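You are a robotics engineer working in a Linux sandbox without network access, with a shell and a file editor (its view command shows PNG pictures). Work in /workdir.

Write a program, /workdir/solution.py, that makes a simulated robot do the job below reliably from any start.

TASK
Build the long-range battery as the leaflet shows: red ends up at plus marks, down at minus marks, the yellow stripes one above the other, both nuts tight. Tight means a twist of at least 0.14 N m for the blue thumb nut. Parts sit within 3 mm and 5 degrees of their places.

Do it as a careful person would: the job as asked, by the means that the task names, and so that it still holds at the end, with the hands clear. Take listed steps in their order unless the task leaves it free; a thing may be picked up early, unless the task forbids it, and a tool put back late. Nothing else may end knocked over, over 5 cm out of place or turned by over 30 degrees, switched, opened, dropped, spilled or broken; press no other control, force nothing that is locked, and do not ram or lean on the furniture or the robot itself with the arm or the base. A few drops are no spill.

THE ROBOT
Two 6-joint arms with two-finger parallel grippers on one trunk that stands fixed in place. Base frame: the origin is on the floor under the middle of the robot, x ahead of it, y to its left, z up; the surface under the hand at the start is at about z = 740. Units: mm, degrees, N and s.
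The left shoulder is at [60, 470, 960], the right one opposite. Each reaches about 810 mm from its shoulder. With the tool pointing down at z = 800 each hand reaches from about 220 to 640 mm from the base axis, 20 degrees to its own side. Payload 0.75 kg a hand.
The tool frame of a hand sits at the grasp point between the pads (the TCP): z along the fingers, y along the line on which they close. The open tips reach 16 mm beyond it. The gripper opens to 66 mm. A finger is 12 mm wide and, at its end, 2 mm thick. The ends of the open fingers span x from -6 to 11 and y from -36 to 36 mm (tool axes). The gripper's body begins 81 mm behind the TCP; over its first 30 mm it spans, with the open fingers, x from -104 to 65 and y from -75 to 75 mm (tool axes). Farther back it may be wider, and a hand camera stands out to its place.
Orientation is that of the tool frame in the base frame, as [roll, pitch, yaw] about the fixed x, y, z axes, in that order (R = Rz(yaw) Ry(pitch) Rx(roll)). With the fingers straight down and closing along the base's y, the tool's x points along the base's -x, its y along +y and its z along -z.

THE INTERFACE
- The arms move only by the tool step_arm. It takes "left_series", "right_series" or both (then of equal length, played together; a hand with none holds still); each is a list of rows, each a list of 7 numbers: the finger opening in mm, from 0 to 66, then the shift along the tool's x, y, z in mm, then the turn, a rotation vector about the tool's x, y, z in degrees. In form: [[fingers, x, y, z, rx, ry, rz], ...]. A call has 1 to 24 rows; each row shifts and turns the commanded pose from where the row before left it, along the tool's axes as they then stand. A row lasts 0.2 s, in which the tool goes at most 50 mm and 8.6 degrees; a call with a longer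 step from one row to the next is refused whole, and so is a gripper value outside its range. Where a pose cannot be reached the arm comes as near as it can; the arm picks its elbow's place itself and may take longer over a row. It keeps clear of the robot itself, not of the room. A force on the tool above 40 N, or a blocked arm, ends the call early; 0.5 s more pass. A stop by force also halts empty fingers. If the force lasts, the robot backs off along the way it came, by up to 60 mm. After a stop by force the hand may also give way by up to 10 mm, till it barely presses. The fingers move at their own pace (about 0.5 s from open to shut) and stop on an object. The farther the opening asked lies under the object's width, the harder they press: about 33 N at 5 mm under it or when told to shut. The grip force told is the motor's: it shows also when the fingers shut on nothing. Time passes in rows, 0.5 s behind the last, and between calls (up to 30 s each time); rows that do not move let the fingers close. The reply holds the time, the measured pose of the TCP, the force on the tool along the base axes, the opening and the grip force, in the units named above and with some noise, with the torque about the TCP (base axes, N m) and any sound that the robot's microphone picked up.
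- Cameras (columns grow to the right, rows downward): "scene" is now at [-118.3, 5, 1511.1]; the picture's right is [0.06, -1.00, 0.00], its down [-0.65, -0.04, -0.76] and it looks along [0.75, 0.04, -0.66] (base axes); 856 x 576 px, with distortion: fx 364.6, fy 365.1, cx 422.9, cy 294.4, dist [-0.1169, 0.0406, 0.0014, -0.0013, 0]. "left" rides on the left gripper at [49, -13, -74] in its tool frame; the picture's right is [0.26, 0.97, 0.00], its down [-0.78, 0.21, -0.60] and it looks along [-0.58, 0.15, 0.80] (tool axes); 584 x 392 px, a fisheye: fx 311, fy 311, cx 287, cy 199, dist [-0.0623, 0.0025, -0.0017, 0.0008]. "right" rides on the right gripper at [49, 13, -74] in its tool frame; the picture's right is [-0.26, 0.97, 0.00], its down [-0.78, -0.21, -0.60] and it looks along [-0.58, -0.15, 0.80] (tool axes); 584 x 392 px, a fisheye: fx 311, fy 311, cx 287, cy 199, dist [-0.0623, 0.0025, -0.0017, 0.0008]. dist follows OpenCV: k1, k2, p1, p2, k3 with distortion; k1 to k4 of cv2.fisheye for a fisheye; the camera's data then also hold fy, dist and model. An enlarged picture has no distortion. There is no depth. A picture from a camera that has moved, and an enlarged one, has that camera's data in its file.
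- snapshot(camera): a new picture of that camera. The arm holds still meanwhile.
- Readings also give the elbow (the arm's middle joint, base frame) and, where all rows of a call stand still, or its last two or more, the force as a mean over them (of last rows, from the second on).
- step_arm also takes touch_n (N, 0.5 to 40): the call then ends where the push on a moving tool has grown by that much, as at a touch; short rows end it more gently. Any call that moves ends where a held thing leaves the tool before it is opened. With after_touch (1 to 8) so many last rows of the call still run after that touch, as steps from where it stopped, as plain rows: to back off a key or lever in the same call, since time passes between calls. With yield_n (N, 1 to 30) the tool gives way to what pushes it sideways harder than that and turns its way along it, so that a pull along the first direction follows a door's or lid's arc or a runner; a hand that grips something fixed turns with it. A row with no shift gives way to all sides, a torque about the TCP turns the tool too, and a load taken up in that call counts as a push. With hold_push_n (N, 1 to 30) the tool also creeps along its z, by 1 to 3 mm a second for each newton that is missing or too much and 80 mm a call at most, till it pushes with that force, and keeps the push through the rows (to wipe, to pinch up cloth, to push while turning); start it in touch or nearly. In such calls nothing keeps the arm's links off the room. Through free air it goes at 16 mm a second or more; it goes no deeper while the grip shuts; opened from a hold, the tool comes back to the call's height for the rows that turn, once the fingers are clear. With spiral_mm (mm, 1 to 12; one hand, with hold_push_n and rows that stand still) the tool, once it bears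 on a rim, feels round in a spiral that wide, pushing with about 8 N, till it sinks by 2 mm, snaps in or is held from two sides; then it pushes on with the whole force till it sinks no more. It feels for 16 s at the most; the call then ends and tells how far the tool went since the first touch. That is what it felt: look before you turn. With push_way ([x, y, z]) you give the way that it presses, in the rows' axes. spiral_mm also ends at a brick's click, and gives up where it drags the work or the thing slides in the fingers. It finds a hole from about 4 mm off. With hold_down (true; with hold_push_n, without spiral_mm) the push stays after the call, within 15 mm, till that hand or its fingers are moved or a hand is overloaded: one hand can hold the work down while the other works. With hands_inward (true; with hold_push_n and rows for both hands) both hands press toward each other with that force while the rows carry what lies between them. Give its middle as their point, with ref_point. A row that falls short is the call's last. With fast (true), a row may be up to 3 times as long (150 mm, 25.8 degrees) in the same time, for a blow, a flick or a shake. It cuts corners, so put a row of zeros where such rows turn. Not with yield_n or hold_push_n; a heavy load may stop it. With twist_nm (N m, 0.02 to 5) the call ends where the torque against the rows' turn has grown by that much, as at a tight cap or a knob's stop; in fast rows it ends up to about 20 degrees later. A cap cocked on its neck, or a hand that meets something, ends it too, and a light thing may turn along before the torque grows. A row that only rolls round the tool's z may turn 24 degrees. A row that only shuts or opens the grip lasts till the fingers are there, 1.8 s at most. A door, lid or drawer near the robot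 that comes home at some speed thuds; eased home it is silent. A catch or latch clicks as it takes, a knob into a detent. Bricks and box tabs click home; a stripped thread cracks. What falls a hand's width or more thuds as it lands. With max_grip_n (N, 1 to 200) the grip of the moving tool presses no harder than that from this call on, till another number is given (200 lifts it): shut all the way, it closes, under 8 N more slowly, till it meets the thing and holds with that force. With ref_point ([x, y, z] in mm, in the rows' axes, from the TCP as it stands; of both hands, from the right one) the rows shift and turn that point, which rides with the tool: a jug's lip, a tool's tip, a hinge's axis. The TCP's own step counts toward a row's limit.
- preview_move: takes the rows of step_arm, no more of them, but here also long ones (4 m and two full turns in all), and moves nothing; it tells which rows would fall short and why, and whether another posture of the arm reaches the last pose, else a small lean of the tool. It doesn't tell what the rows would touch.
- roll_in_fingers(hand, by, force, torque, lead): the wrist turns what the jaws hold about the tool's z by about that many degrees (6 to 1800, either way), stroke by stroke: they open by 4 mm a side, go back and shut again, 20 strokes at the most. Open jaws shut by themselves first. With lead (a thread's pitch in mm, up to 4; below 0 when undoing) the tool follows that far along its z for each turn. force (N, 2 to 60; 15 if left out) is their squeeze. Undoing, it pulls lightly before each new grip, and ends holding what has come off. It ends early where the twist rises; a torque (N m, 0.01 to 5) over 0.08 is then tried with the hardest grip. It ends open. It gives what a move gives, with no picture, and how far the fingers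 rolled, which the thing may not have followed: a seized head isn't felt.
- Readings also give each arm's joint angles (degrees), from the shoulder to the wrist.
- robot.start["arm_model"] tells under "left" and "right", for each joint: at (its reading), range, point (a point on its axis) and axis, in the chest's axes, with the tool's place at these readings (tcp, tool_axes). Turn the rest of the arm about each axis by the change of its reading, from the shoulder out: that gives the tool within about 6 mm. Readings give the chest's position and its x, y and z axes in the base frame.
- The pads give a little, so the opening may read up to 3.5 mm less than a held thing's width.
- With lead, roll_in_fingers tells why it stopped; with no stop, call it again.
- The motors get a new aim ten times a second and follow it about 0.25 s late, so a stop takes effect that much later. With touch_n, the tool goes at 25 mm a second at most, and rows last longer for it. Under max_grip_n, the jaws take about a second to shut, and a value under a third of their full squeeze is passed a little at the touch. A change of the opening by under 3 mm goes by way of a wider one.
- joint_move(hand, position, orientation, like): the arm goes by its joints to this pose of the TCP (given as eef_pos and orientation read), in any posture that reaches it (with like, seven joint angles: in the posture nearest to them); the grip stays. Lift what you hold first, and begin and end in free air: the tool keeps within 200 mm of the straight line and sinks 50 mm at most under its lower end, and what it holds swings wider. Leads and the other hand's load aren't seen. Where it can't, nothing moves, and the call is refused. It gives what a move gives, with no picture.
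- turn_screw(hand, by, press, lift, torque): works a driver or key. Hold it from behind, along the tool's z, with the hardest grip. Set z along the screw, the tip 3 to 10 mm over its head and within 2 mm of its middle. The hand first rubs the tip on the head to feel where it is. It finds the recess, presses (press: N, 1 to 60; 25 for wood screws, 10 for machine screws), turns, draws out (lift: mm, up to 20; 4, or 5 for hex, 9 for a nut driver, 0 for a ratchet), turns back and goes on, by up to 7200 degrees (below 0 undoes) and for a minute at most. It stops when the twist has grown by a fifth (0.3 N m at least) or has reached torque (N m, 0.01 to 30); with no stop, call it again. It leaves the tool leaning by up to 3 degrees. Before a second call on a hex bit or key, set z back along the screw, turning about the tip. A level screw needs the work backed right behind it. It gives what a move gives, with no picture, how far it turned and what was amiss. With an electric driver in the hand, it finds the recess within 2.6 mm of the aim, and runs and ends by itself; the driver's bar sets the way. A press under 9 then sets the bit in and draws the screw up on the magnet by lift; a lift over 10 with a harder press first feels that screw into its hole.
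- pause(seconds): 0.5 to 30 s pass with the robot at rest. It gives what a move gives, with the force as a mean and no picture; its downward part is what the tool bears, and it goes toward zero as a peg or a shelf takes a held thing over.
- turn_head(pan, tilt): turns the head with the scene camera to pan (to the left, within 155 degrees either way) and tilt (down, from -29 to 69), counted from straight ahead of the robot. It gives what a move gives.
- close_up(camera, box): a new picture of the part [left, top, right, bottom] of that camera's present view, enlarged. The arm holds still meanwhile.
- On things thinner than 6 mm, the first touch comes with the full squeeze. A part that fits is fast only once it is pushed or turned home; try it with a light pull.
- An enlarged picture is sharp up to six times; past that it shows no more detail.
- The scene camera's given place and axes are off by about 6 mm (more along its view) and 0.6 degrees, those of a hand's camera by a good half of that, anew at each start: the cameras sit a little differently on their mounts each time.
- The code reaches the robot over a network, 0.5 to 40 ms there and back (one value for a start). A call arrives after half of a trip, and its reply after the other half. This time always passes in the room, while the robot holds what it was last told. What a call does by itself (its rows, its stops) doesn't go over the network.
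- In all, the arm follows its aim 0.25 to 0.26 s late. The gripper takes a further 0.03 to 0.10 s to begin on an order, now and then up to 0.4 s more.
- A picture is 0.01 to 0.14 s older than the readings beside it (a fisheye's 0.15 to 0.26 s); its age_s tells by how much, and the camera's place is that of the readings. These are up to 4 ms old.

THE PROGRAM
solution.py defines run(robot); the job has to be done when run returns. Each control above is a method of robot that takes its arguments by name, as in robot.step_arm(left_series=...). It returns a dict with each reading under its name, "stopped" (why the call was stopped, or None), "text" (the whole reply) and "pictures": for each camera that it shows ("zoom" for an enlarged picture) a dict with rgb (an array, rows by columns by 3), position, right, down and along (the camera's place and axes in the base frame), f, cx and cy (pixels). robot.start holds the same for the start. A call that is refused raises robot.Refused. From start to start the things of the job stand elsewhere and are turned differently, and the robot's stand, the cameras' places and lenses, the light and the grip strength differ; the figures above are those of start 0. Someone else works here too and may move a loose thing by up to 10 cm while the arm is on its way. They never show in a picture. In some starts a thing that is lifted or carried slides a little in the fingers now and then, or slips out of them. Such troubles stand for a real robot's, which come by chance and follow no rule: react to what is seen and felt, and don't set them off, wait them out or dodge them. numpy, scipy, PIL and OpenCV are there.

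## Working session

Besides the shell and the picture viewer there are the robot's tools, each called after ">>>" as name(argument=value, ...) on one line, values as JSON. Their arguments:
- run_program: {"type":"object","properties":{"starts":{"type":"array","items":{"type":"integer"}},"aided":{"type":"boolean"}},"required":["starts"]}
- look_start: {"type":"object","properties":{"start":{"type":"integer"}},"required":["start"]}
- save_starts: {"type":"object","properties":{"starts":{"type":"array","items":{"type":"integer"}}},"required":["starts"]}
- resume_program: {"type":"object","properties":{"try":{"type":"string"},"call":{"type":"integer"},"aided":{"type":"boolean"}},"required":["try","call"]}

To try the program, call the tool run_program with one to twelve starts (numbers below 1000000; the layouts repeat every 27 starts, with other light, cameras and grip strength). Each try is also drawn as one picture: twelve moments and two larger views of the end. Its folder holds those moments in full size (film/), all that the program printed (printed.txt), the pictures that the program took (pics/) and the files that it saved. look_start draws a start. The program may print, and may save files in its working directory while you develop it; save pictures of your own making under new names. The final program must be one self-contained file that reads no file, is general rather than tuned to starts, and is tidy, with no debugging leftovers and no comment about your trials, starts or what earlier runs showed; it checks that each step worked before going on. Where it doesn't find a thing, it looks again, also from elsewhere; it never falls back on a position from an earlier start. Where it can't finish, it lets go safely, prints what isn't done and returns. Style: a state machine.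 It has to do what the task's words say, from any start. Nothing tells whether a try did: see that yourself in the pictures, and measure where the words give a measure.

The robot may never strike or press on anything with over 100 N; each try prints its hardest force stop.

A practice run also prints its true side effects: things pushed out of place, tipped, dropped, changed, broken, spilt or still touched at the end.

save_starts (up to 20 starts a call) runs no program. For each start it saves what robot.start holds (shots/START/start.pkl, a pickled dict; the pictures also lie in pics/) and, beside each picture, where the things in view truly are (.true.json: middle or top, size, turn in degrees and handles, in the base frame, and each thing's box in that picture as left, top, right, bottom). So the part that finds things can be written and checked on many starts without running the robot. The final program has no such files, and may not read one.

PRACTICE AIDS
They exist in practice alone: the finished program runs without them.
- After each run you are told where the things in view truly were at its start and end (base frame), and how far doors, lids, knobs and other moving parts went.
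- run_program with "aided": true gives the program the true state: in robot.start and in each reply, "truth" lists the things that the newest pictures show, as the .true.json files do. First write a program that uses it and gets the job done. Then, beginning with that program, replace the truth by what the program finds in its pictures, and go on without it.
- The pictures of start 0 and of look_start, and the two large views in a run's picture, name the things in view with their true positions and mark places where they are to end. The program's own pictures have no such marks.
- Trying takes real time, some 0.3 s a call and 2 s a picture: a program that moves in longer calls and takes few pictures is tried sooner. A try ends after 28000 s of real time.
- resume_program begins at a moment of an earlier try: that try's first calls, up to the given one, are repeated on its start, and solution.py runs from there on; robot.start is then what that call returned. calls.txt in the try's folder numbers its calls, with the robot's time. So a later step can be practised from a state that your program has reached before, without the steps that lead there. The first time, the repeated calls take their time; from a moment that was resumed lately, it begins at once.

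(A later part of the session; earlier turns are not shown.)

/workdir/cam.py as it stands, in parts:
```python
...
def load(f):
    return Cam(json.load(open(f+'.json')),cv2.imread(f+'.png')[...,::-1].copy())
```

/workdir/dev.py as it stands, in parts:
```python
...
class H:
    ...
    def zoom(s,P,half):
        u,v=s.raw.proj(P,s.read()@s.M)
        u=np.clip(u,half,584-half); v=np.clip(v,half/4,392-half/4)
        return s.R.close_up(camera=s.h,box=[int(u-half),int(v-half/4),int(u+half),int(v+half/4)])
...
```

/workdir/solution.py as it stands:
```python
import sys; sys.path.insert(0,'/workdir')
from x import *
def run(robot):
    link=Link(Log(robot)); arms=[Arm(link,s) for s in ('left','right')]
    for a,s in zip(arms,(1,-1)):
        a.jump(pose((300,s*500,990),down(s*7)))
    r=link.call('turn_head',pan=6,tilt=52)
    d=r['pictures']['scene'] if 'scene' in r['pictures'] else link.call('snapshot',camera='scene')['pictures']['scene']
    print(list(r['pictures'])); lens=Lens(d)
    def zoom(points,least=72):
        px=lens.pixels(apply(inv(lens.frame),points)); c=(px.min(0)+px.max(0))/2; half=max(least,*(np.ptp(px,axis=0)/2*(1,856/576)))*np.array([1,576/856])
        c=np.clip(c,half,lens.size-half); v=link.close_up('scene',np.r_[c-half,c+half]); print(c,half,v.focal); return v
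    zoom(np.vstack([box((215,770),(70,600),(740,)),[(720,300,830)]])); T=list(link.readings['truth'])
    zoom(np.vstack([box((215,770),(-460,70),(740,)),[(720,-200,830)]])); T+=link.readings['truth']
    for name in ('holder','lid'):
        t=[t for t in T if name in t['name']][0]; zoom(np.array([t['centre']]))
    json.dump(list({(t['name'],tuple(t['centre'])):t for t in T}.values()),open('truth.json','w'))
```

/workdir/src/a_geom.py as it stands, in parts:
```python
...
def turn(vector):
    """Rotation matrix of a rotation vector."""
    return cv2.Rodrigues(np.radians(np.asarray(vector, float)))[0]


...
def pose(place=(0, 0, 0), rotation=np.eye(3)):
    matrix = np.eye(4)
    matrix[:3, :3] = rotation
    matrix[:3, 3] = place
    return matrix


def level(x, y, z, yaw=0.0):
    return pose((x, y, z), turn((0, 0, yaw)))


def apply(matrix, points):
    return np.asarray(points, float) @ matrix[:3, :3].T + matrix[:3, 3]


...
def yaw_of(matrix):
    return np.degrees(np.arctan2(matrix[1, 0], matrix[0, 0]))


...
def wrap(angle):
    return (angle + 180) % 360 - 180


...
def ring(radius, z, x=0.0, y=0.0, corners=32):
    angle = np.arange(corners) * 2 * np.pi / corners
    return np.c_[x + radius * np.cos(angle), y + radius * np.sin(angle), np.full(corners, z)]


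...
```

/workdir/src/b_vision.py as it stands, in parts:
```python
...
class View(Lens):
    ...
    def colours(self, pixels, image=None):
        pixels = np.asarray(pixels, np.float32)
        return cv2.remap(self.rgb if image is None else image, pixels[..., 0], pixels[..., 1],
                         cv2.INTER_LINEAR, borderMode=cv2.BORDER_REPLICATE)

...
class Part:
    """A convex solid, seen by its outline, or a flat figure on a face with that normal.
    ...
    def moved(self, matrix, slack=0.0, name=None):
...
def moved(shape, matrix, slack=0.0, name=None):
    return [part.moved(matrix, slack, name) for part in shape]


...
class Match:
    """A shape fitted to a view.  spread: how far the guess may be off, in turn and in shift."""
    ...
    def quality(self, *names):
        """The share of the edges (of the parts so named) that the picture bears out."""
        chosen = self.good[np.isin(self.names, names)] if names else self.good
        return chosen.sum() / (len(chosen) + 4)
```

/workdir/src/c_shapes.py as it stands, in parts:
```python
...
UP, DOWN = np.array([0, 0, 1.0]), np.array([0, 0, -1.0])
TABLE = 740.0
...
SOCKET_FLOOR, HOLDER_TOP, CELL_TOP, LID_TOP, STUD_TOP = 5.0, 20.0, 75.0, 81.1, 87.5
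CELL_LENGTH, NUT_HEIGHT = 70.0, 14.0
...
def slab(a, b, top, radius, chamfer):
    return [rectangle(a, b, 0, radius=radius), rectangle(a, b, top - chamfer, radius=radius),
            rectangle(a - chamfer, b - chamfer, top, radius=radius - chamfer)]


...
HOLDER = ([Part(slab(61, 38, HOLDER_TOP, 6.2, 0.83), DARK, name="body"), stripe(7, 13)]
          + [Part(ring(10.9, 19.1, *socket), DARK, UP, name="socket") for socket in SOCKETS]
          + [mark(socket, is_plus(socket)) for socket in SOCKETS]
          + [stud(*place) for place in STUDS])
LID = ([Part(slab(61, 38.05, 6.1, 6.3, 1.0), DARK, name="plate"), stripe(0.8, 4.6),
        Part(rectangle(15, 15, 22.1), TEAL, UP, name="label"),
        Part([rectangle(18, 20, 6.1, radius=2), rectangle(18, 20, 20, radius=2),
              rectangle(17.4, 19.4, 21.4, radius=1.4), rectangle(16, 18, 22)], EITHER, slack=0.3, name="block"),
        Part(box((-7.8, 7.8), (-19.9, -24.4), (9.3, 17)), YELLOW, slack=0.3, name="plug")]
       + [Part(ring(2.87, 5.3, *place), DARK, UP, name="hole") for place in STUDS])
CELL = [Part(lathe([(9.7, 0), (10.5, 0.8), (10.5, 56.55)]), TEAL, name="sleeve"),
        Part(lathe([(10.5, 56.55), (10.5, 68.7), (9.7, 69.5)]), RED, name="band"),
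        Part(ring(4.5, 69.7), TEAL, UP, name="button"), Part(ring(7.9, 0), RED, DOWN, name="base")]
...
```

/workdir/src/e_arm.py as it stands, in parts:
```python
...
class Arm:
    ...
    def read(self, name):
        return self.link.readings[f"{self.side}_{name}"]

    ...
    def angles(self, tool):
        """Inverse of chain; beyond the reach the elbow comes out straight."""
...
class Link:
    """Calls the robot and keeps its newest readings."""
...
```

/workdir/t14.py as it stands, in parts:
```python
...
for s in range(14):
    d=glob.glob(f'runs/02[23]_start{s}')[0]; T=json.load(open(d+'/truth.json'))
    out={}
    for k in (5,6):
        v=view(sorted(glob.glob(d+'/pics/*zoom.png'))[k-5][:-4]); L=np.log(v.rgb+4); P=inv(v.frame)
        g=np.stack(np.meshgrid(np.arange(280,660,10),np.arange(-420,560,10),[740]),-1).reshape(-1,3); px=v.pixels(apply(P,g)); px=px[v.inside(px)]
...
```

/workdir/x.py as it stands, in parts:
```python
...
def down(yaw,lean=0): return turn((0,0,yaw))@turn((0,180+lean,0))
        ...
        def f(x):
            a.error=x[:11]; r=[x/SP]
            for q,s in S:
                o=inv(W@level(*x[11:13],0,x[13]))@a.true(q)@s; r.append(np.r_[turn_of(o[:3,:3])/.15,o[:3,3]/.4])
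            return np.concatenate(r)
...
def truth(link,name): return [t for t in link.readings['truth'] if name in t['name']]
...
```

View /tmp/m.png

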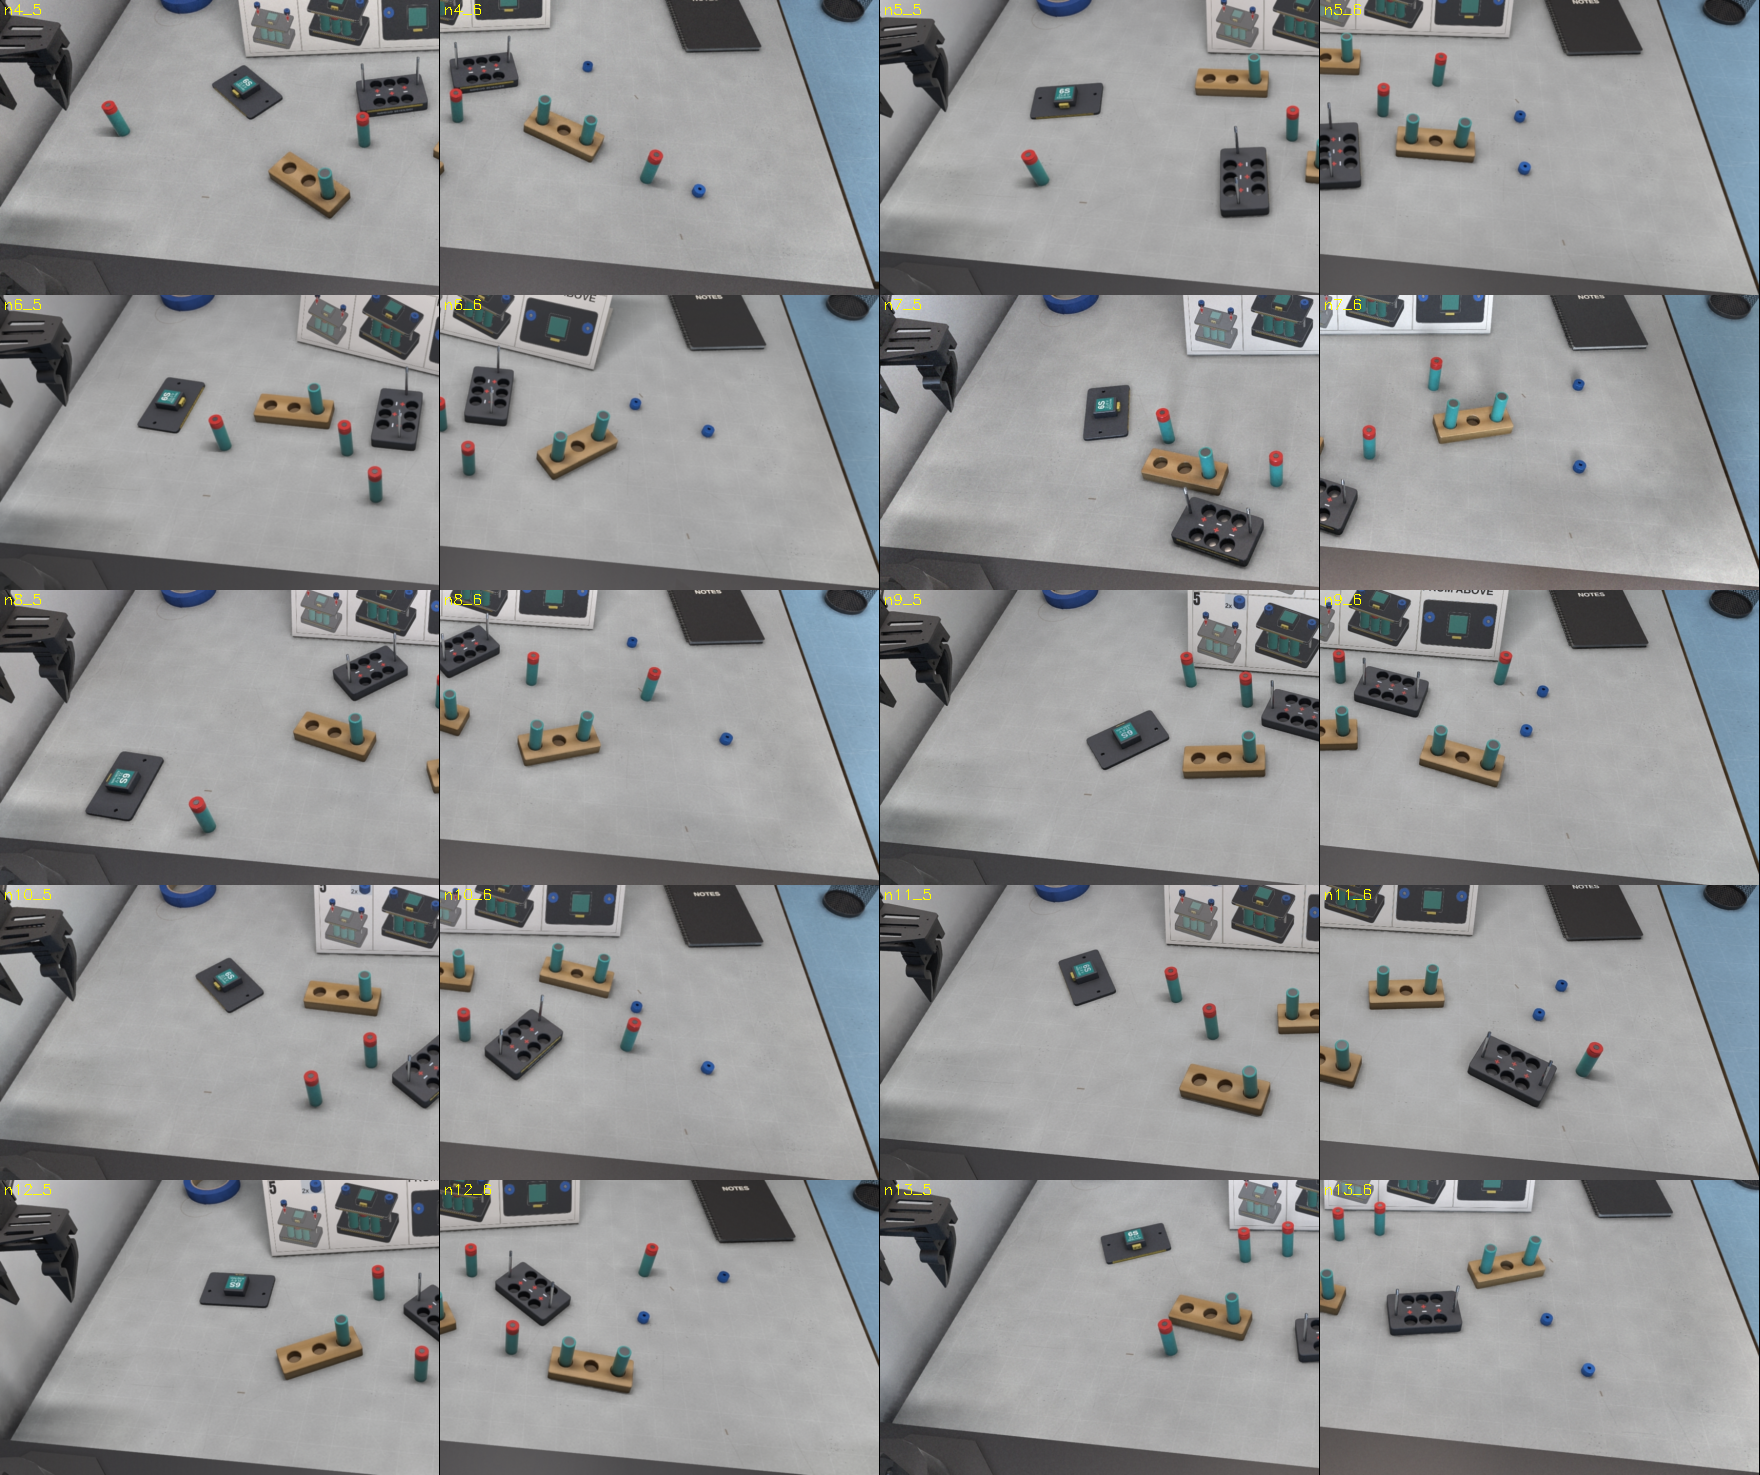

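```bash
cd /workdir && grep -l "stud\|STUDS" runs/*/solution.py; for r in 021_start5 ; do cat runs/$r/solution.py; cat runs/$r/printed.txt | cut -c1-260 | tail -40; done; python3 -c "
from x import *
s=pickle.load(open('shots/5/start.pkl','rb'))
class R: start=s
a=Arm(Link(R),'left'); print(a.lengths,a.shoulder, s['arm_model']['left']['range'])
for z in (756,800,842,930):
  for lean in (0,-15,-30,-45):
    print(z,lean,[(e,max([d for d in range(200,900,2) if a.angles(pose((60+d,470,z),down(0,lean)))[2]>e])) for e in (22,35,45)])
print(a.angles(pose((60+220,470,756),down(0,0))),a.angles(pose((60+220,470,950),down(0,0))),a.angles(pose((60+300,470,950),down(0,-40))))
"; ls shots
```

```text
runs/009_start5/solution.py
runs/015_start5/solution.py
runs/016_start5/solution.py
runs/017_start5/solution.py
runs/018_start5/solution.py
runs/019_start5/solution.py
runs/020_start5/solution.py
runs/021_start5/solution.py
import sys; sys.path.insert(0,'/workdir')
from x import *
def run(robot):
    link,(L,Q),(H,held,cells,corr)=restore(robot,'020_start5/state74.pkl',5); a=L; sx,sy=STUDS[0]
    def show(tag):
        p=apply(inv(H)@a.tool,(0,0,16.5))-(sx,sy,0)
        print(tag,link.robot.n,'j6 %.1f'%a.joints[5],'e6 %.2f'%(a.command-a.joints)[5],'Mz',a.read('moment')[2],'Fz',a.read('wrist_force')[2],'g',a.read('grip_width'),a.read('finger_force'),p.round(1),[(t["centre"][2],t["yaw"]) for n in ("nut","holder") for t in truth(link,n) if t['centre'][2]>760],link.readings.get('sound',''))
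    def spin(to,step=23,**kw):
        d=to-a.command[5]; n=int(np.ceil(abs(d)/step)); 
        for f in range(0,n,24):
            r=link.call('step_arm',left_series=[[float(a.opening),0,0,0,0,0,d/n]]*min(24,n-f),**kw)
            if r['stopped']: a.command=a.joints; a.centre=a.balance(a.joints); print(r['stopped']); return False
        a.command=np.r_[a.command[:5],to]; a.centre=np.r_[a.centre[:5],to]; return True
    show('s')
    for to in list(range(-158,-140,2))+list(range(-140,-60,8)): spin(to,2); show('slow')
    a.picture(apply(H,box((-75,-25),(-15,35),(80,100))))
    spin(-62); show('rest'); a.play([a.command+(0,.9,0,0,0,0)]*2); show('press')
    for to in range(-56,0,6): spin(to,2); show('slow')
    spin(60,12); show('fast')
s 1 j6 -160.5 e6 0.48 Mz -0.05 Fz 0.2 g 17.4 32.0 [ 2.   1.6 84. ] [(828.0, -53.0), (826.0, -104.0), (784.0, 5.0)] 
slow 2 j6 -158.9 e6 0.95 Mz 0.13 Fz 1.0 g 17.4 32.2 [ 2.   1.4 84. ] [(828.0, -53.0), (826.0, -104.0), (784.0, 5.0)] 
slow 3 j6 -157.4 e6 1.42 Mz 0.21 Fz 0.0 g 17.4 32.2 [ 2.   1.4 84.1] [(828.0, -53.0), (826.0, -105.0), (784.0, 5.0)] 
slow 4 j6 -155.0 e6 1.02 Mz 0.19 Fz 0.2 g 17.4 31.7 [ 1.9  1.5 84. ] [(828.0, -53.0), (826.0, -106.0), (784.0, 5.0)] 
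slow 5 j6 -153.3 e6 1.25 Mz 0.2 Fz -0.9 g 17.4 31.6 [ 2.2  2.5 84. ] [(828.0, -54.0), (826.0, -107.0), (784.0, 4.0)] 
slow 6 j6 -151.1 e6 1.07 Mz 0.17 Fz -0.5 g 17.4 31.9 [ 2.3  2.7 84. ] [(828.0, -54.0), (826.0, -109.0), (784.0, 4.0)] 
slow 7 j6 -149.4 e6 1.44 Mz 0.22 Fz 0.4 g 17.4 32.4 [ 2.3  2.7 84. ] [(828.0, -54.0), (826.0, -110.0), (784.0, 4.0)] 
slow 8 j6 -147.2 e6 1.19 Mz 0.28 Fz 0.2 g 17.4 32.2 [ 2.3  2.6 84. ] [(828.0, -54.0), (826.0, -112.0), (784.0, 4.0)] 
slow 9 j6 -145.4 e6 1.37 Mz 0.24 Fz -0.3 g 17.4 31.9 [ 2.3  2.6 84. ] [(828.0, -54.0), (826.0, -114.0), (784.0, 4.0)] 
slow 10 j6 -143.5 e6 1.51 Mz 0.24 Fz -0.3 g 17.4 32.2 [ 2.3  2.6 84. ] [(828.0, -54.0), (826.0, -115.0), (784.0, 4.0)] 
slow 11 j6 -141.3 e6 1.35 Mz 0.25 Fz 0.1 g 17.4 31.6 [ 2.4  2.7 84. ] [(828.0, -54.0), (826.0, -117.0), (784.0, 4.0)] 
slow 12 j6 -133.4 e6 1.35 Mz 0.21 Fz -1.0 g 17.4 32.3 [ 2.4  2.7 84. ] [(828.0, -54.0), (826.0, -122.0), (784.0, 3.0)] 
slow 13 j6 -125.2 e6 1.19 Mz 0.17 Fz 0.1 g 17.0 32.0 [ 1.5  1.9 83.8] [(828.0, -54.0), (826.0, -122.0), (784.0, 3.0)] 
slow 14 j6 -116.8 e6 0.79 Mz 0.13 Fz -0.7 g 17.0 32.0 [ 1.2  2.5 84.1] [(828.0, -55.0), (826.0, -123.0), (784.0, 2.0)] 
slow 15 j6 -109.3 e6 1.30 Mz 0.3 Fz 0.4 g 16.6 32.1 [ 0.9  2.5 84. ] [(828.0, -56.0), (826.0, -128.0), (784.0, 2.0)] 
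slow 16 j6 -101.0 e6 1.04 Mz 0.15 Fz -0.6 g 16.6 32.2 [ 1.7  2.3 84. ] [(828.0, -58.0), (826.0, -135.0), (784.0, 0.0)] 
slow 17 j6 -93.3 e6 1.32 Mz 0.35 Fz 0.9 g 16.6 31.6 [ 1.6  2.4 84. ] [(828.0, -60.0), (826.0, -143.0), (784.0, -2.0)] 
slow 18 j6 -85.4 e6 1.43 Mz 0.36 Fz 0.3 g 16.6 32.0 [ 2.2  2.3 84. ] [(828.0, -62.0), (826.0, -150.0), (784.0, -4.0)] 
slow 19 j6 -77.2 e6 1.15 Mz 0.25 Fz 0.1 g 16.6 32.1 [ 2.9  2.6 84.1] [(828.0, -67.0), (826.0, -158.0), (784.0, -10.0)] 
slow 20 j6 -69.2 e6 1.23 Mz 0.14 Fz 0.4 g 16.6 32.0 [ 3.4  2.5 84.2] [(828.0, -75.0), (826.0, -166.0), (784.0, -18.0)] 
rest 22 j6 -63.2 e6 1.19 Mz 0.14 Fz -0.3 g 16.6 31.8 [ 3.2  3.1 84.1] [(828.0, -80.0), (826.0, -172.0), (784.0, -23.0)] 
press 23 j6 -62.9 e6 0.87 Mz 0.2 Fz 4.4 g 16.6 32.4 [ 3.5  3.2 84. ] [(828.0, -80.0), (826.0, -172.0), (784.0, -23.0)] 
slow 24 j6 -57.0 e6 0.95 Mz 0.06 Fz 8.4 g 15.9 32.0 [ 2.5  3.6 83.8] [(828.0, -80.0), (826.0, -172.0), (784.0, -23.0)] 
slow 25 j6 -51.6 e6 1.63 Mz 0.41 Fz 8.2 g 15.5 31.9 [ 2.   4.1 83.8] [(828.0, -81.0), (826.0, -173.0), (784.0, -23.0)] 
slow 26 j6 -44.7 e6 0.70 Mz 0.15 Fz 9.6 g 14.4 31.9 [ 1.6  5.1 84. ] [(828.0, -81.0), (826.0, -173.0), (784.0, -23.0)] 
slow 27 j6 -39.6 e6 1.63 Mz 0.46 Fz 11.5 g 14.1 31.9 [ 1.4  5.7 83.9] [(828.0, -81.0), (826.0, -174.0), (784.0, -23.0)] 
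slow 28 j6 -33.0 e6 1.04 Mz 0.15 Fz 10.2 g 13.3 31.8 [ 1.8  6.3 83.9] [(828.0, -81.0), (826.0, -178.0), (784.0, -23.0)] 
slow 29 j6 -27.1 e6 1.12 Mz 0.22 Fz 8.2 g 12.2 32.1 [ 1.9  7.1 83.8] [(828.0, -81.0), (826.0, -178.0), (784.0, -24.0)] 
slow 30 j6 -21.0 e6 1.00 Mz 0.12 Fz 10.0 g 10.7 32.1 [ 2.5  7.8 84. ] [(828.0, -81.0), (826.0, -178.0), (784.0, -24.0)] 
slow 31 j6 -15.1 e6 1.11 Mz 0.26 Fz 12.7 g 9.2 32.2 [ 2.9  8.6 83.7] [(828.0, -81.0), (826.0, -178.0), (784.0, -24.0)] 
stopped in row 3 (left hand): the held thing left the tool; the commanded pose is now the measured one
slow 32 j6 -9.3 e6 0.00 Mz -0.01 Fz -0.3 g 0.0 22.2 [ 2.2  7.7 83.5] [(828.0, -79.0), (826.0, -176.0), (784.0, -22.0)] 
slow 33 j6 -2.7 e6 0.74 Mz 0.05 Fz 0.5 g 0.0 22.5 [ 2.6  7.4 83.5] [(828.0, -79.0), (826.0, -176.0), (784.0, -22.0)] 
fast 34 j6 59.6 e6 0.36 Mz 0.05 Fz 1.7 g 0.0 22.3 [ 6.2 10.4 83.4] [(828.0, -79.0), (826.0, -176.0), (784.0, -22.0)] 
[305.81 300.1  199.75] [ 60.  469.9 960. ] [[-175.0, 175.0], [-104.0, 70.0], [0.0, 0.0], [2.0, 178.0], [-175.0, 175.0], [-105.0, 126.0], [-175.0, 175.0]]
756 0 [(22, 594), (35, 576), (45, 558)]
756 -15 [(22, 646), (35, 628), (45, 610)]
756 -30 [(22, 692), (35, 676), (45, 658)]
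756 -45 [(22, 732), (35, 714), (45, 696)]
800 0 [(22, 592), (35, 576), (45, 558)]
800 -15 [(22, 644), (35, 628), (45, 610)]
800 -30 [(22, 694), (35, 676), (45, 658)]
800 -45 [(22, 734), (35, 718), (45, 700)]
842 0 [(22, 588), (35, 572), (45, 552)]
842 -15 [(22, 640), (35, 624), (45, 606)]
842 -30 [(22, 692), (35, 674), (45, 656)]
842 -45 [(22, 734), (35, 718), (45, 700)]
930 0 [(22, 570), (35, 552), (45, 532)]
930 -15 [(22, 622), (35, 606), (45, 586)]
930 -30 [(22, 676), (35, 658), (45, 640)]
930 -45 [(22, 724), (35, 708), (45, 688)]
[  0.03  23.78 137.42  -0.    18.8    0.03] [  0.03 -11.14 122.71  -0.    68.44   0.03] [  0.03 -16.82 136.74  -0.06  20.07   0.08]
0
1
10
11
12
13
2
3
4
5
6
7
8
9
```

```bash
cd /workdir && cat runs/009_start5/solution.py; cut -c1-220 runs/009_start5/printed.txt | tail -30; cat lay.py
```

```text
import sys; sys.path.insert(0,'/workdir')
from x import *
def run(robot):
    link=Link(Log(robot)); L,Q=Arm(link,'left'),Arm(link,'right')
    H=tpose(truth(link,'holder')[0]); cells=[tpose(t) for t in truth(link,'teal')]
    Q.jump(pose((300,-500,960),down(0))); L.jump(pose((330,300,960),down(-30))); a=L; mount(a)
    h=heading(a,H[:3,3]); H=calib(a,H,[(h,0),(h+40,-30),(h-50,-25)])
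    ups=sorted([c for c in cells if c[2,2]>0],key=lambda c:norm(c[:2,3]-a.shoulder[:2]))
    held=pick_cell(a,ups[0],-15); sock=(0,-22)
    for dyaw,off in [(0,(0,0)),(0,(3,0)),(0,(0,3)),(50,(-3,0)),(50,(0,-3)),(50,(0,0))]:
        print('=====',dyaw,off)
        def target(H,z,off=(0,0)):
            R=down(h+dyaw,-15); R=swing(R@held[:3,2],UP)@R
            return pose(apply(H,(sock[0]+off[0],sock[1]+off[1],z))-R@held[:3,3],R)
        a.travel(target(H,110)); a.line(target(H,35),step=8); H,held=both(a,H,held)
        a.line(target(H,24,off),step=3); print('tip',apply(inv(H)@a.tool,held[:3,3])-[*sock,0])
        r=link.call('step_arm',left_series=[[0,0,0,0,0,0,0]]*3,hold_push_n=8,spiral_mm=5,push_way=(a.tool[:3,:3].T@DOWN).tolist()); print(r['text'][:600].split('left_eef')[0], r['stopped'])
        st(a,'spiral'); print('tip',apply(inv(H)@a.tool,held[:3,3])-[*sock,0]); H,held=both(a,H,held); print('tip',apply(inv(H)@a.tool,held[:3,3])-[*sock,0])
        if dyaw==50 and off==(0,0): a.command=a.joints+a.droop; a.grip(30)
        resync(a,70)
    S=apply(H,(-49,9,45)); R=down(h,0); T=pose(S-R@[3,0,10],R); a.opening=20; a.travel(raised(T,90)); a.line(T,step=8); st(a,'stud'); a.grip(0); st(a,'shut')
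    for z in (8,16,30): a.line(raised(T,z),free=False); st(a,'lift')
    link.call('snapshot',camera='scene'); print(truth(link,'holder')); link.call('snapshot',camera='left')
    T=pose((-70,0,0))@T; a.line(raised(T,30),free=False); a.line(T,free=False,step=5); a.grip(20); a.line(raised(T,90))
 see holder 0.8 [395.02 116.22 739.82] yaw 8.22 axis [ 0.06 -0.09]
tip [ 8.93 -2.66 20.96]
===== 50 (0, -3)
 see held 0.39 [396.48  94.32 775.47] yaw 35.11 axis [ 0.67 -0.38]
 see holder 0.8 [394.64 116.02 739.7 ] yaw 8.16 axis [ 0.11 -0.05]
tip [-0.96 -3.69 22.9 ]
t: 129.4
 None
spiral # 56 t 129.4 [390.35  90.26 830.99] F [5.8, -4.0, 8.4] M [0.07, -0.17, 0.07] g 20.0 32.2 e [ 1.01  1.69 -2.11 -1.94  2.23  3.12] 
tip [-7.73 -4.34 20.43]
 see held 0.78 [385.43  86.08 761.26] yaw 34.88 axis [3.58 3.29]
 see holder 0.86 [394.52 114.82 740.11] yaw 8.1 axis [ 0.15 -0.05]
tip [-13.11  -5.14  21.15]
===== 50 (0, 0)
 see held 0.78 [397.46  91.77 774.91] yaw 34.67 axis [-0.16 -0.  ]
 see holder 0.85 [394.52 114.48 739.78] yaw 8.21 axis [0.14 0.01]
tip [-0.43  0.03 22.57]
t: 156.0
 None
spiral # 64 t 156.0 [397.73  93.71 813.87] F [-5.2, 2.3, 10.2] M [0.02, 0.17, 0.01] g 20.0 31.9 e [ 0.33 -0.56 -1.45 -1.4   3.88  1.47] 
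tip [0.19 0.08 4.27]
 see held 0.61 [397.45  92.34 744.63] yaw 34.01 axis [-0.11  1.11]
 see holder 0.86 [393.7  114.56 739.86] yaw 7.83 axis [ 0.12 -0.02]
tip [ 0.68 -0.52  4.79]
stud # 70 t 166.0 [345.51 113.76 795.74] F [1.1, -0.3, 2.2] M [0.09, 0.03, -0.01] g 20.0 0.0 e [ 0.1   0.76  0.59  0.07 -0.25 -0.02] 
shut # 71 t 167.3 [346.3  114.47 795.52] F [-0.2, -0.1, 6.4] M [0.06, 0.09, 0.02] g 4.1 31.8 e [ 0.01  0.74  0.56 -0.05 -0.21 -0.03] 
lift # 72 t 168.3 [345.6 114.7 800.5] F [0.2, -0.6, -4.9] M [-0.06, 0.09, -0.06] g 4.1 32.0 e [ 0.04 -1.09 -0.48 -0.12  0.24  0.07] 
lift # 73 t 169.2 [344.96 115.6  807.36] F [0.2, 0.0, -7.3] M [-0.03, 0.08, 0.05] g 4.1 32.2 e [ 0.31 -1.25 -0.46  0.05 -0.01  0.04] 
lift # 74 t 170.4 [345.77 114.76 822.55] F [-0.8, 0.0, -5.7] M [-0.05, 0.04, 0.01] g 4.1 32.0 e [-0.04 -1.3  -0.1   0.27 -0.32 -0.29] 
[{'name': 'cell holder', 'centre': [391.0, 118.0, 810.0], 'size': [122.0, 76.0, 87.0], 'yaw': 8.0, 'tilt': 1, 'foot_top_z': [765.0, 855.0]}]
from lib import *
def layout(s):
    T={}
    for f in glob.glob(f'shots/{s}/pics/*.true.json'):
        for t in json.load(open(f))['things']: T[(t['name'],tuple(t['centre']))]=t
    return list(T.values())
K=.42
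def P(p): return (int((640-p[1])*K),int((900-p[0])*K))
def draw(s):
    im=np.full((int(720*K),int(1100*K),3),255,np.uint8)
    for y in (470,-470):
        for r,c in ((570,(0,180,0)),(680,(200,200,200))): cv2.circle(im,P((60,y)),int(r*K),c)
    for t in layout(s):
        n=t['name']; c=t['centre']; W=level(c[0],c[1],0,t['yaw'])
        if 'teal' in n: cv2.circle(im,P(c),5,(0,0,255) if t['tilt']<90 else (160,160,0),-1)
        elif 'nut' in n: cv2.circle(im,P(c),4,(255,0,0),-1)
        else:
            q=apply(W,rectangle(t['size'][0]/2,t['size'][1]/2,0)); cv2.polylines(im,[np.array([P(p) for p in q])],True,{'cell holder':(0,0,0),'contact lid':(200,0,200),'cell rack':(0,120,200)}.get(n,(150,150,150)),2 if 'hol' in n else 1)
    cv2.putText(im,str(s),(5,20),0,.7,(0,0,0)); cv2.rectangle(im,(0,0),(im.shape[1]-1,im.shape[0]-1),(0,0,0)); return im
if __name__=='__main__': mont([draw(s) for s in range(14)],cols=4,w=462)
```

```bash
cd /workdir && python3 - <<'E'
import re
p='src/c_shapes.py'; s=open(p).read()
s=s.replace('''NUT = [''','''RACK = ([Part(slab(66, 26, 20, 4, 1), YELLOW, slack=0.6, name="body")]
        + [Part(ring(11.3, 19.5, x), DARK, UP, 0.5, "hole") for x in (-42, 0, 42)])
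NUT = [''')
open(p,'w').write(s)
E
cat > src/d_scene.py <<'E'


# ---------------------------------------------------------------- the map of the bench

GRID_STEP = 2.0
GRID = np.stack(np.meshgrid(np.arange(180, 800, GRID_STEP), np.arange(-500, 680, GRID_STEP), indexing="ij"), -1)
FLIP = pose((0, 0, CELL_LENGTH), turn((180, 0, 0)))


def ramp(value, start, end):
    return np.clip((value - start) / (end - start), 0, 1)


def colour_maps(view):
    """How much each pixel looks like the table, or like one of the parts' colours."""
    def basis(pixels):
        u, v = np.moveaxis(pixels / 400 - 1, -1, 0)
        return np.stack([u ** 0, u, v, u * u, u * v, v * v], -1)

    logs = np.log(view.rgb + 4)
    pixels = view.pixels(apply(inv(view.frame), box(range(270, 670, 8), range(-420, 570, 8), (TABLE,))))
    pixels = pixels[view.inside(pixels)]
    samples = view.colours(pixels[None], logs)[0]
    plain = norm(samples - np.median(samples, 0), axis=1) < 0.4
    for _ in range(4):
        fit = np.linalg.lstsq(basis(pixels[plain]), samples[plain], rcond=None)[0]
        plain = norm(samples - basis(pixels) @ fit, axis=1) < 0.2
    table = basis(np.stack(np.meshgrid(*map(np.arange, view.size)), -1)) @ fit
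    relative = (logs - table.clip(samples[plain].min(0), samples[plain].max(0))).astype(np.float32)
    light, red, blue = relative.mean(2), relative[..., 0] - relative[..., 1], relative[..., 2] - relative[..., 1]
    hue = np.hypot(red, blue)
    return {"table": ramp(light, -0.6, -0.4) * ramp(hue, 0.22, 0.12),
            "dark": ramp(light, -0.45, -0.7) * ramp(hue, 0.4, 0.25),
            "red": ramp(red, 0.35, 0.7) * ramp(blue, -0.35, -0.2),
            "teal": ramp(red, -0.12, -0.3) * ramp(blue, 0.35, 0.2),
            "blue": ramp(blue, 0.25, 0.45) * ramp(red, -0.2, -0.4),
            "wood": ramp(blue, -0.14, -0.28) * ramp(red, 0.75, 0.55) * ramp(red, 0.02, 0.12)}


def patch(image, outer, inner=None, yaw=0.0):
    """Mean of a map over a disc (radius) or a rectangle (half sides), less an inner one."""
    reach = int(norm(np.atleast_1d(outer)) / GRID_STEP) + 1
    steps = np.arange(-reach, reach + 1) * GRID_STEP
    points = np.stack(np.meshgrid(steps, steps, indexing="ij"), -1) @ turn((0, 0, yaw))[:2, :2]

    def within(size):
        return norm(points, axis=2) <= size if np.isscalar(size) else (np.abs(points) <= size).all(2)

    kernel = (within(outer) & ~(within(inner) if inner else np.False_)).astype(np.float32)
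    return cv2.filter2D(image, -1, kernel / kernel.sum())


def peaks(scores, least, apart, count):
    """Places and yaws of the best scores; `scores` maps a yaw to a map."""
    stack, found = np.array(list(scores.values())), []
    best, yaws = stack.max(0), np.array(list(scores))[stack.argmax(0)]
    while len(found) < count and best.max() > least:
        at = np.unravel_index(best.argmax(), best.shape)
        found.append(level(*GRID[at], TABLE, yaws[at]))
        best[norm(GRID - GRID[at], axis=2) < apart] = 0
    return found


def gap(a, b):
    """Level distance between two poses."""
    return norm(a[:2, 3] - b[:2, 3])


class Survey:
    """Finds the things on the table: their colours propose places, their edges confirm them."""

    def __init__(self, views):
        self.views, self.maps = views, [colour_maps(view) for view in views]

    def layer(self, z, *colours):
        """A colour as it appears on the level plane z above the table."""
        total, weight = np.zeros(GRID.shape[:2], np.float32), np.full(GRID.shape[:2], 1e-3, np.float32)
        points = np.dstack([GRID, np.full(GRID.shape[:2], TABLE + z)])
        for view, maps in zip(self.views, self.maps):
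            pixels = view.pixels(apply(inv(view.frame), points))
            seen = view.inside(pixels)
            total += seen * view.colours(pixels, np.minimum(sum(maps[name] for name in colours), 1))
            weight += seen
        return total / weight

    def confirm(self, shape, guesses, yaw_spread=0.1, blockers=()):
        """The best fit of a level shape from these guesses: its quality and pose."""
        def middle(view):
            return np.abs(view.pixels(apply(inv(view.frame), guesses[0][:3, 3])) / view.size - 0.5).max()

        view = min(self.views, key=middle)
        back, spread = inv(view.frame), (0.1, 0.1, yaw_spread, 5, 5, 0.1)
        match = max((Match(view, shape, back @ guess, spread, 9, moved(blockers, back)) for guess in guesses),
                    key=Match.quality)
        found = view.frame @ match.pose
        return match.quality(), found

    def plates(self, shape, z, *colours):
        """The best fit of the holder or the lid, whose colours show at that height."""
        inside, dark = self.layer(z, *colours), self.layer(z, "dark")
        scores = {yaw: patch(inside, (57, 34), yaw=yaw) - patch(dark, (80, 57), (68, 45), yaw)
                  for yaw in range(0, 180, 6)}
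        return [self.confirm(shape, [at, at @ level(0, 0, 0, 180)], 3) for at in peaks(scores, 0.45, 70, 4)]

    def racks(self):
        wood = self.layer(14, "wood")
        scores = {yaw: patch(wood, (66, 26), yaw=yaw) - patch(wood, (84, 44), (74, 34), yaw)
                  for yaw in range(0, 180, 6)}
        return [self.confirm(RACK, [at], 3) for at in peaks(scores, 0.35, 50, 2)]

    def standing_cells(self):
        """Cells with the red end up."""
        sleeve = patch(self.layer(5, "teal") + self.layer(25, "teal"), 7) / 2
        cap = patch(self.layer(68, "red"), 10, 5)
        return [self.confirm(CELL, [at]) for at in peaks({0: np.minimum(sleeve, cap) + sleeve * cap}, 0.6, 19, 8)]

    def inverted_cells(self, racks):
        """Cells that stand in the racks' holes, red end down."""
        sleeve = patch(self.layer(30, "teal") + self.layer(50, "teal"), 7) / 2
        holes = [rack @ level(x, 0, SOCKET_FLOOR) for rack in racks for x in (-42, 0, 42)]
        return [self.confirm(CELL, [hole @ FLIP], blockers=moved(RACK[:1], hole))
                for hole in holes if value_at(sleeve, hole[:3, 3]) > 0.6]

    def nuts(self):
        blue = self.layer(8, "blue")
        return [self.confirm(NUT, [at]) for at in peaks({0: patch(blue, 9) - 2 * patch(blue, 22, 16)}, 0.3, 18, 5)]


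def value_at(image, points):
    index = np.rint((np.asarray(points)[..., :2] - GRID[0, 0]) / GRID_STEP).astype(int)
    index = index.clip(0, np.array(image.shape) - 1)
    return image[index[..., 0], index[..., 1]]
E
cat > t15.py <<'E'
from x import *
import time
def load(s):
    d=glob.glob(f'runs/02[23]_start{s}')[0]; T=json.load(open(d+'/truth.json')); fs=sorted(glob.glob(d+'/pics/*zoom.png'))
    return [view(f[:-4]) for f in fs],T
if __name__=='__main__':
  for s in map(int,sys.argv[1:]):
    vs,T=load(s); t0=time.time(); S=Survey(vs[:2])
    def rep(name,key,found):
        o=[]
        for q,P in found:
            ts=[t for t in T if key in t['name']]
            if not ts: o.append(f'{q:.2f} {P[:2,3].round()} {yaw_of(P):.0f}'); continue
            t=min(ts,key=lambda t:norm(P[:2,3]-t['centre'][:2])); e=P[:2,3]-t['centre'][:2]
            o.append(f'{q:.2f} {e.round().astype(int)}'+(f' {wrap(yaw_of(P)-t["yaw"]):.0f}' if key in('holder','lid') else '') if norm(e)<30 else f'({q:.2f} F{P[:2,3].round().astype(int)})')
        print('  ',name,' | '.join(o))
    print(s)
    rep('H','holder',S.plates(HOLDER,14,'dark','red','teal')); rep('L','lid',S.plates(LID,6,'dark','teal')); r=S.racks(); rep('R','rack',r)
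    rep('U','teal',S.standing_cells()); rep('D','teal',S.inverted_cells([p for q,p in r])); rep('N','nut',S.nuts()); print('   ',round(time.time()-t0,1),'s')
E
python3 t15.py 0 1 2 3 4 5 6 7 8 9 10 11 12 13
```

```text
0
   H (0.19 F[553 438]) | 0.77 [6 6] 1 | (0.17 F[178 568]) | (0.14 F[722  33])
   L 0.90 [4 7] 0 | (0.34 F[569   0]) | (0.22 F[185 572]) | (0.34 F[744  35])
   R 0.83 [5 5] | (0.66 F[350  -3])
   U 0.86 [6 6] | 0.84 [5 7] | 0.84 [6 7] | 0.18 [-10   0] | 0.12 [-14   2]
   D 0.73 [5 6] | 0.87 [6 5] | 0.83 [6 5]
   N 0.54 [7 5] | 0.46 [7 5] | (0.55 F[779 -26]) | (0.43 F[784  93])
    1.8 s
1
   H (0.24 F[609 458]) | 0.93 [ 11 -19] -0 | (0.20 F[799  91]) | (0.16 F[799 -13])
   L 0.86 [ 14 -25] -0 | (0.42 F[799 -48]) | (0.30 F[553  19]) | (0.18 F[792 115])
   R 0.55 [ 12 -21] | (0.54 F[364 -54])
   U 0.65 [ 11 -20] | 0.66 [ 14 -20] | 0.73 [  9 -14] | 0.12 [ -8 -23]
   D 0.72 [ 11 -19] | 0.76 [ 10 -15] | 0.82 [ 11 -16]
   N 0.57 [ 11 -19] | 0.55 [ 11 -18] | (0.00 F[798 546]) | (0.05 F[798 508])
    1.7 s
2
   H (0.32 F[427 451]) | 0.93 [6 3] -0 | (0.19 F[787 -17]) | (0.13 F[176  48])
   L 0.73 [ 9 11] -0 | (0.36 F[ 801 -179]) | (0.40 F[562  14]) | (0.12 F[ 802 -383])
   R 0.65 [8 7] | 0.66 [2 3]
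   U 0.85 [13  7] | 0.84 [4 4] | 0.85 [2 0] | 0.31 [-6  1]
   D 0.89 [7 5] | 0.83 [4 1] | 0.83 [4 2]
   N 0.82 [5 2] | 0.82 [3 0]
    1.7 s
3
   H (0.26 F[688 354]) | 0.72 [ 8 -2] 0 | (0.15 F[179 562]) | (0.16 F[724 -64])
   L 0.86 [11  0] -0 | (0.44 F[570  40]) | (0.21 F[186 570]) | (0.32 F[747 -63])
   R 0.87 [9 0] | (0.69 F[386 -91])
   U 0.85 [8 1] | 0.86 [ 9 -1] | 0.81 [ 7 -6] | 0.16 [-8 -4]
   D 0.89 [9 0] | 0.81 [ 6 -4] | 0.89 [ 6 -4]
   N 0.83 [ 7 -7] | 0.82 [10 -5] | (0.50 F[ 775 -128]) | (0.15 F[789 -10]) | (0.05 F[798 582])
    1.7 s
4
   H (0.27 F[579 367]) | 0.77 [11  9] -0 | (0.17 F[183 569]) | (0.17 F[752 224])
   L 0.85 [12 10] -180 | (0.19 F[800  69]) | (0.19 F[798 207]) | (0.42 F[606 102])
   R 0.80 [9 9] | (0.65 F[460 -57])
   U 0.85 [11  9] | 0.85 [11 10] | 0.85 [9 8] | 0.16 [-4 -3]
   D 0.90 [9 8] | 0.76 [10  8] | 0.69 [10  8]
   N 0.60 [11  8] | 0.52 [11  8] | (0.00 F[798 548]) | (0.05 F[798 584])
    1.7 s
5
   H (0.26 F[540 462]) | 0.82 [1 8] 0 | (0.17 F[800  37]) | (0.04 F[176 561])
   L 0.91 [ 3 13] -0 | (0.27 F[396 121]) | (0.42 F[ 798 -105]) | (0.20 F[178 568])
   R 0.86 [616. 175.] 93 | 0.75 [436. -43.] 90
   U 0.84 [3 7] | 0.84 [2 8] | 0.86 [ 0 11] | 0.14 [-16  10]
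   D 0.69 [ 3 10] | 0.73 [2 7] | 0.72 [1 8]
   N 0.56 [1 7] | 0.57 [1 6]
    1.7 s
6
   H (0.23 F[508 484]) | 0.92 [3 2] 0 | (0.16 F[176 562]) | (0.17 F[681 -43])
   L 0.89 [4 6] -0 | (0.28 F[523  82]) | (0.20 F[183 570]) | (0.26 F[705 -38])
   R 0.73 [3 4] | (0.65 F[417 -80])
   U 0.87 [4 5] | 0.87 [4 2] | 0.83 [4 2] | 0.19 [-11  -4]
   D 0.73 [4 3] | 0.76 [4 0] | 0.81 [4 1]
   N 0.62 [3 1] | 0.52 [3 0] | (0.52 F[727 -99]) | (0.60 F[755  18])
    1.7 s
7
   H (0.28 F[514 386]) | 0.71 [-1 -4] -0 | (0.21 F[805 -26]) | (0.20 F[795 -93])
   L 0.78 [-2 -4] 1 | (0.37 F[291 146]) | (0.24 F[177 564]) | (0.25 F[805 -26])
   R 0.77 [-1 -5] | (0.70 F[ 475 -105])
   U 0.78 [ 0 -3] | 0.83 [ 3 -2] | 0.87 [-1 -3]
   D 0.87 [-1 -4] | 0.72 [ 3 -3] | 0.86 [ 2 -3]
   N 0.64 [ 3 -4] | 0.82 [ 5 -3]
    1.7 s
8
   H (0.19 F[325 488]) | 0.91 [5 3] 1 | (0.17 F[178 565]) | (0.17 F[799 115])
   L 0.91 [4 3] 1 | (0.34 F[621 142]) | (0.20 F[799 112]) | (0.23 F[185 570])
   R 0.74 [5 3] | (0.67 F[415 -48])
   U 0.86 [6 3] | 0.85 [6 3] | 0.84 [5 3] | 0.18 [-9  8] | 0.16 [-12   2]
   D 0.84 [5 3] | 0.81 [5 2] | 0.78 [6 3]
   N 0.64 [7 2] | 0.62 [5 3]
    1.7 s
9
   H (0.21 F[436 321]) | 0.96 [-5  1] -0 | (0.05 F[179 559]) | (0.17 F[679 -67])
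   L 0.90 [-4  1] -0 | (0.37 F[524  41]) | (0.20 F[176 566]) | (0.30 F[700 -78])
   R 0.80 [-5  1] | (0.63 F[384 -87])
   U 0.86 [-5  0] | 0.88 [-4  0] | 0.88 [-5  0] | 0.12 [-22  -5] | 0.14 [-24   4]
   D 0.82 [-5  1] | 0.84 [-6  1] | 0.86 [-6  2]
   N 0.83 [-6  1] | 0.82 [-5  1] | (0.35 F[772  40]) | (0.45 F[736 -21]) | (0.48 F[ 735 -141])
    1.7 s
10
   H (0.23 F[545 383]) | 0.66 [-10   1] 0 | (0.12 F[731 -74]) | (0.04 F[183 560])
   L 0.78 [-12  -1] -180 | (0.38 F[410  10]) | (0.35 F[752 -84]) | (0.22 F[173 565])
   R 0.54 [538. 179.] 87 | 0.44 [560. -77.] 77
   U 0.85 [-9  4] | 0.78 [-9  1] | 0.77 [-8  0]
   D 0.70 [-11   1] | 0.64 [-13   5] | 0.69 [-12   3]
   N 0.48 [-9  6] | 0.50 [-10   5] | (0.45 F[783 -26]) | (0.30 F[ 790 -144])
    1.6 s
11
   H (0.32 F[558 433]) | 0.86 [-1  8] -0 | (0.16 F[732 -23]) | (0.06 F[179 559])
   L 0.92 [ 0 15] 1 | (0.36 F[ 366 -170]) | (0.24 F[175 566]) | (0.31 F[754 -26])
   R 0.75 [-1 11] | (0.72 F[510  12])
   U 0.86 [1 7] | 0.88 [ 1 13] | 0.88 [ 0 12] | 0.14 [-18   5]
   D 0.84 [-1  9] | 0.89 [ 1 10] | 0.83 [ 1 10]
   N 0.83 [1 8] | 0.82 [2 8] | (0.55 F[791  33]) | (0.30 F[792 -89])
    1.6 s
12
   H (0.20 F[520 363]) | 0.92 [-11  -5] 1 | (0.14 F[736  10]) | (0.16 F[728 163])
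   L 0.89 [-13  -4] -0 | (0.36 F[502   1]) | (0.14 F[753   6]) | (0.24 F[724 161])
   R 0.74 [-13  -6] | (0.70 F[ 350 -102])
   U 0.84 [-11  -4] | 0.86 [-10  -4] | 0.83 [-11  -5] | 0.16 [-29   1]
   D 0.70 [-11  -5] | 0.79 [-10  -6] | 0.86 [-11  -5]
   N 0.50 [-9 -4] | 0.54 [-9 -6] | (0.15 F[798 -51]) | (0.48 F[785  65])
    1.6 s
13
   H (0.24 F[640 364]) | 0.75 [10 -5] -1 | (0.12 F[ 795 -140]) | (0.14 F[805  16])
   L 0.79 [16  0] -1 | (0.44 F[456 -20]) | (0.20 F[796  12]) | (0.32 F[ 794 -419])
   R 0.74 [12 -2] | (0.64 F[ 577 -168])
   U 0.83 [11  0] | 0.84 [15 -3] | 0.85 [16 -4] | 0.21 [ 0 -6] | 0.18 [-3 -6]
   D 0.89 [12 -3] | 0.83 [ 12 -10] | 0.89 [11 -7]
   N 0.84 [ 7 -9] | 0.83 [ 9 -8]
    1.6 s
```

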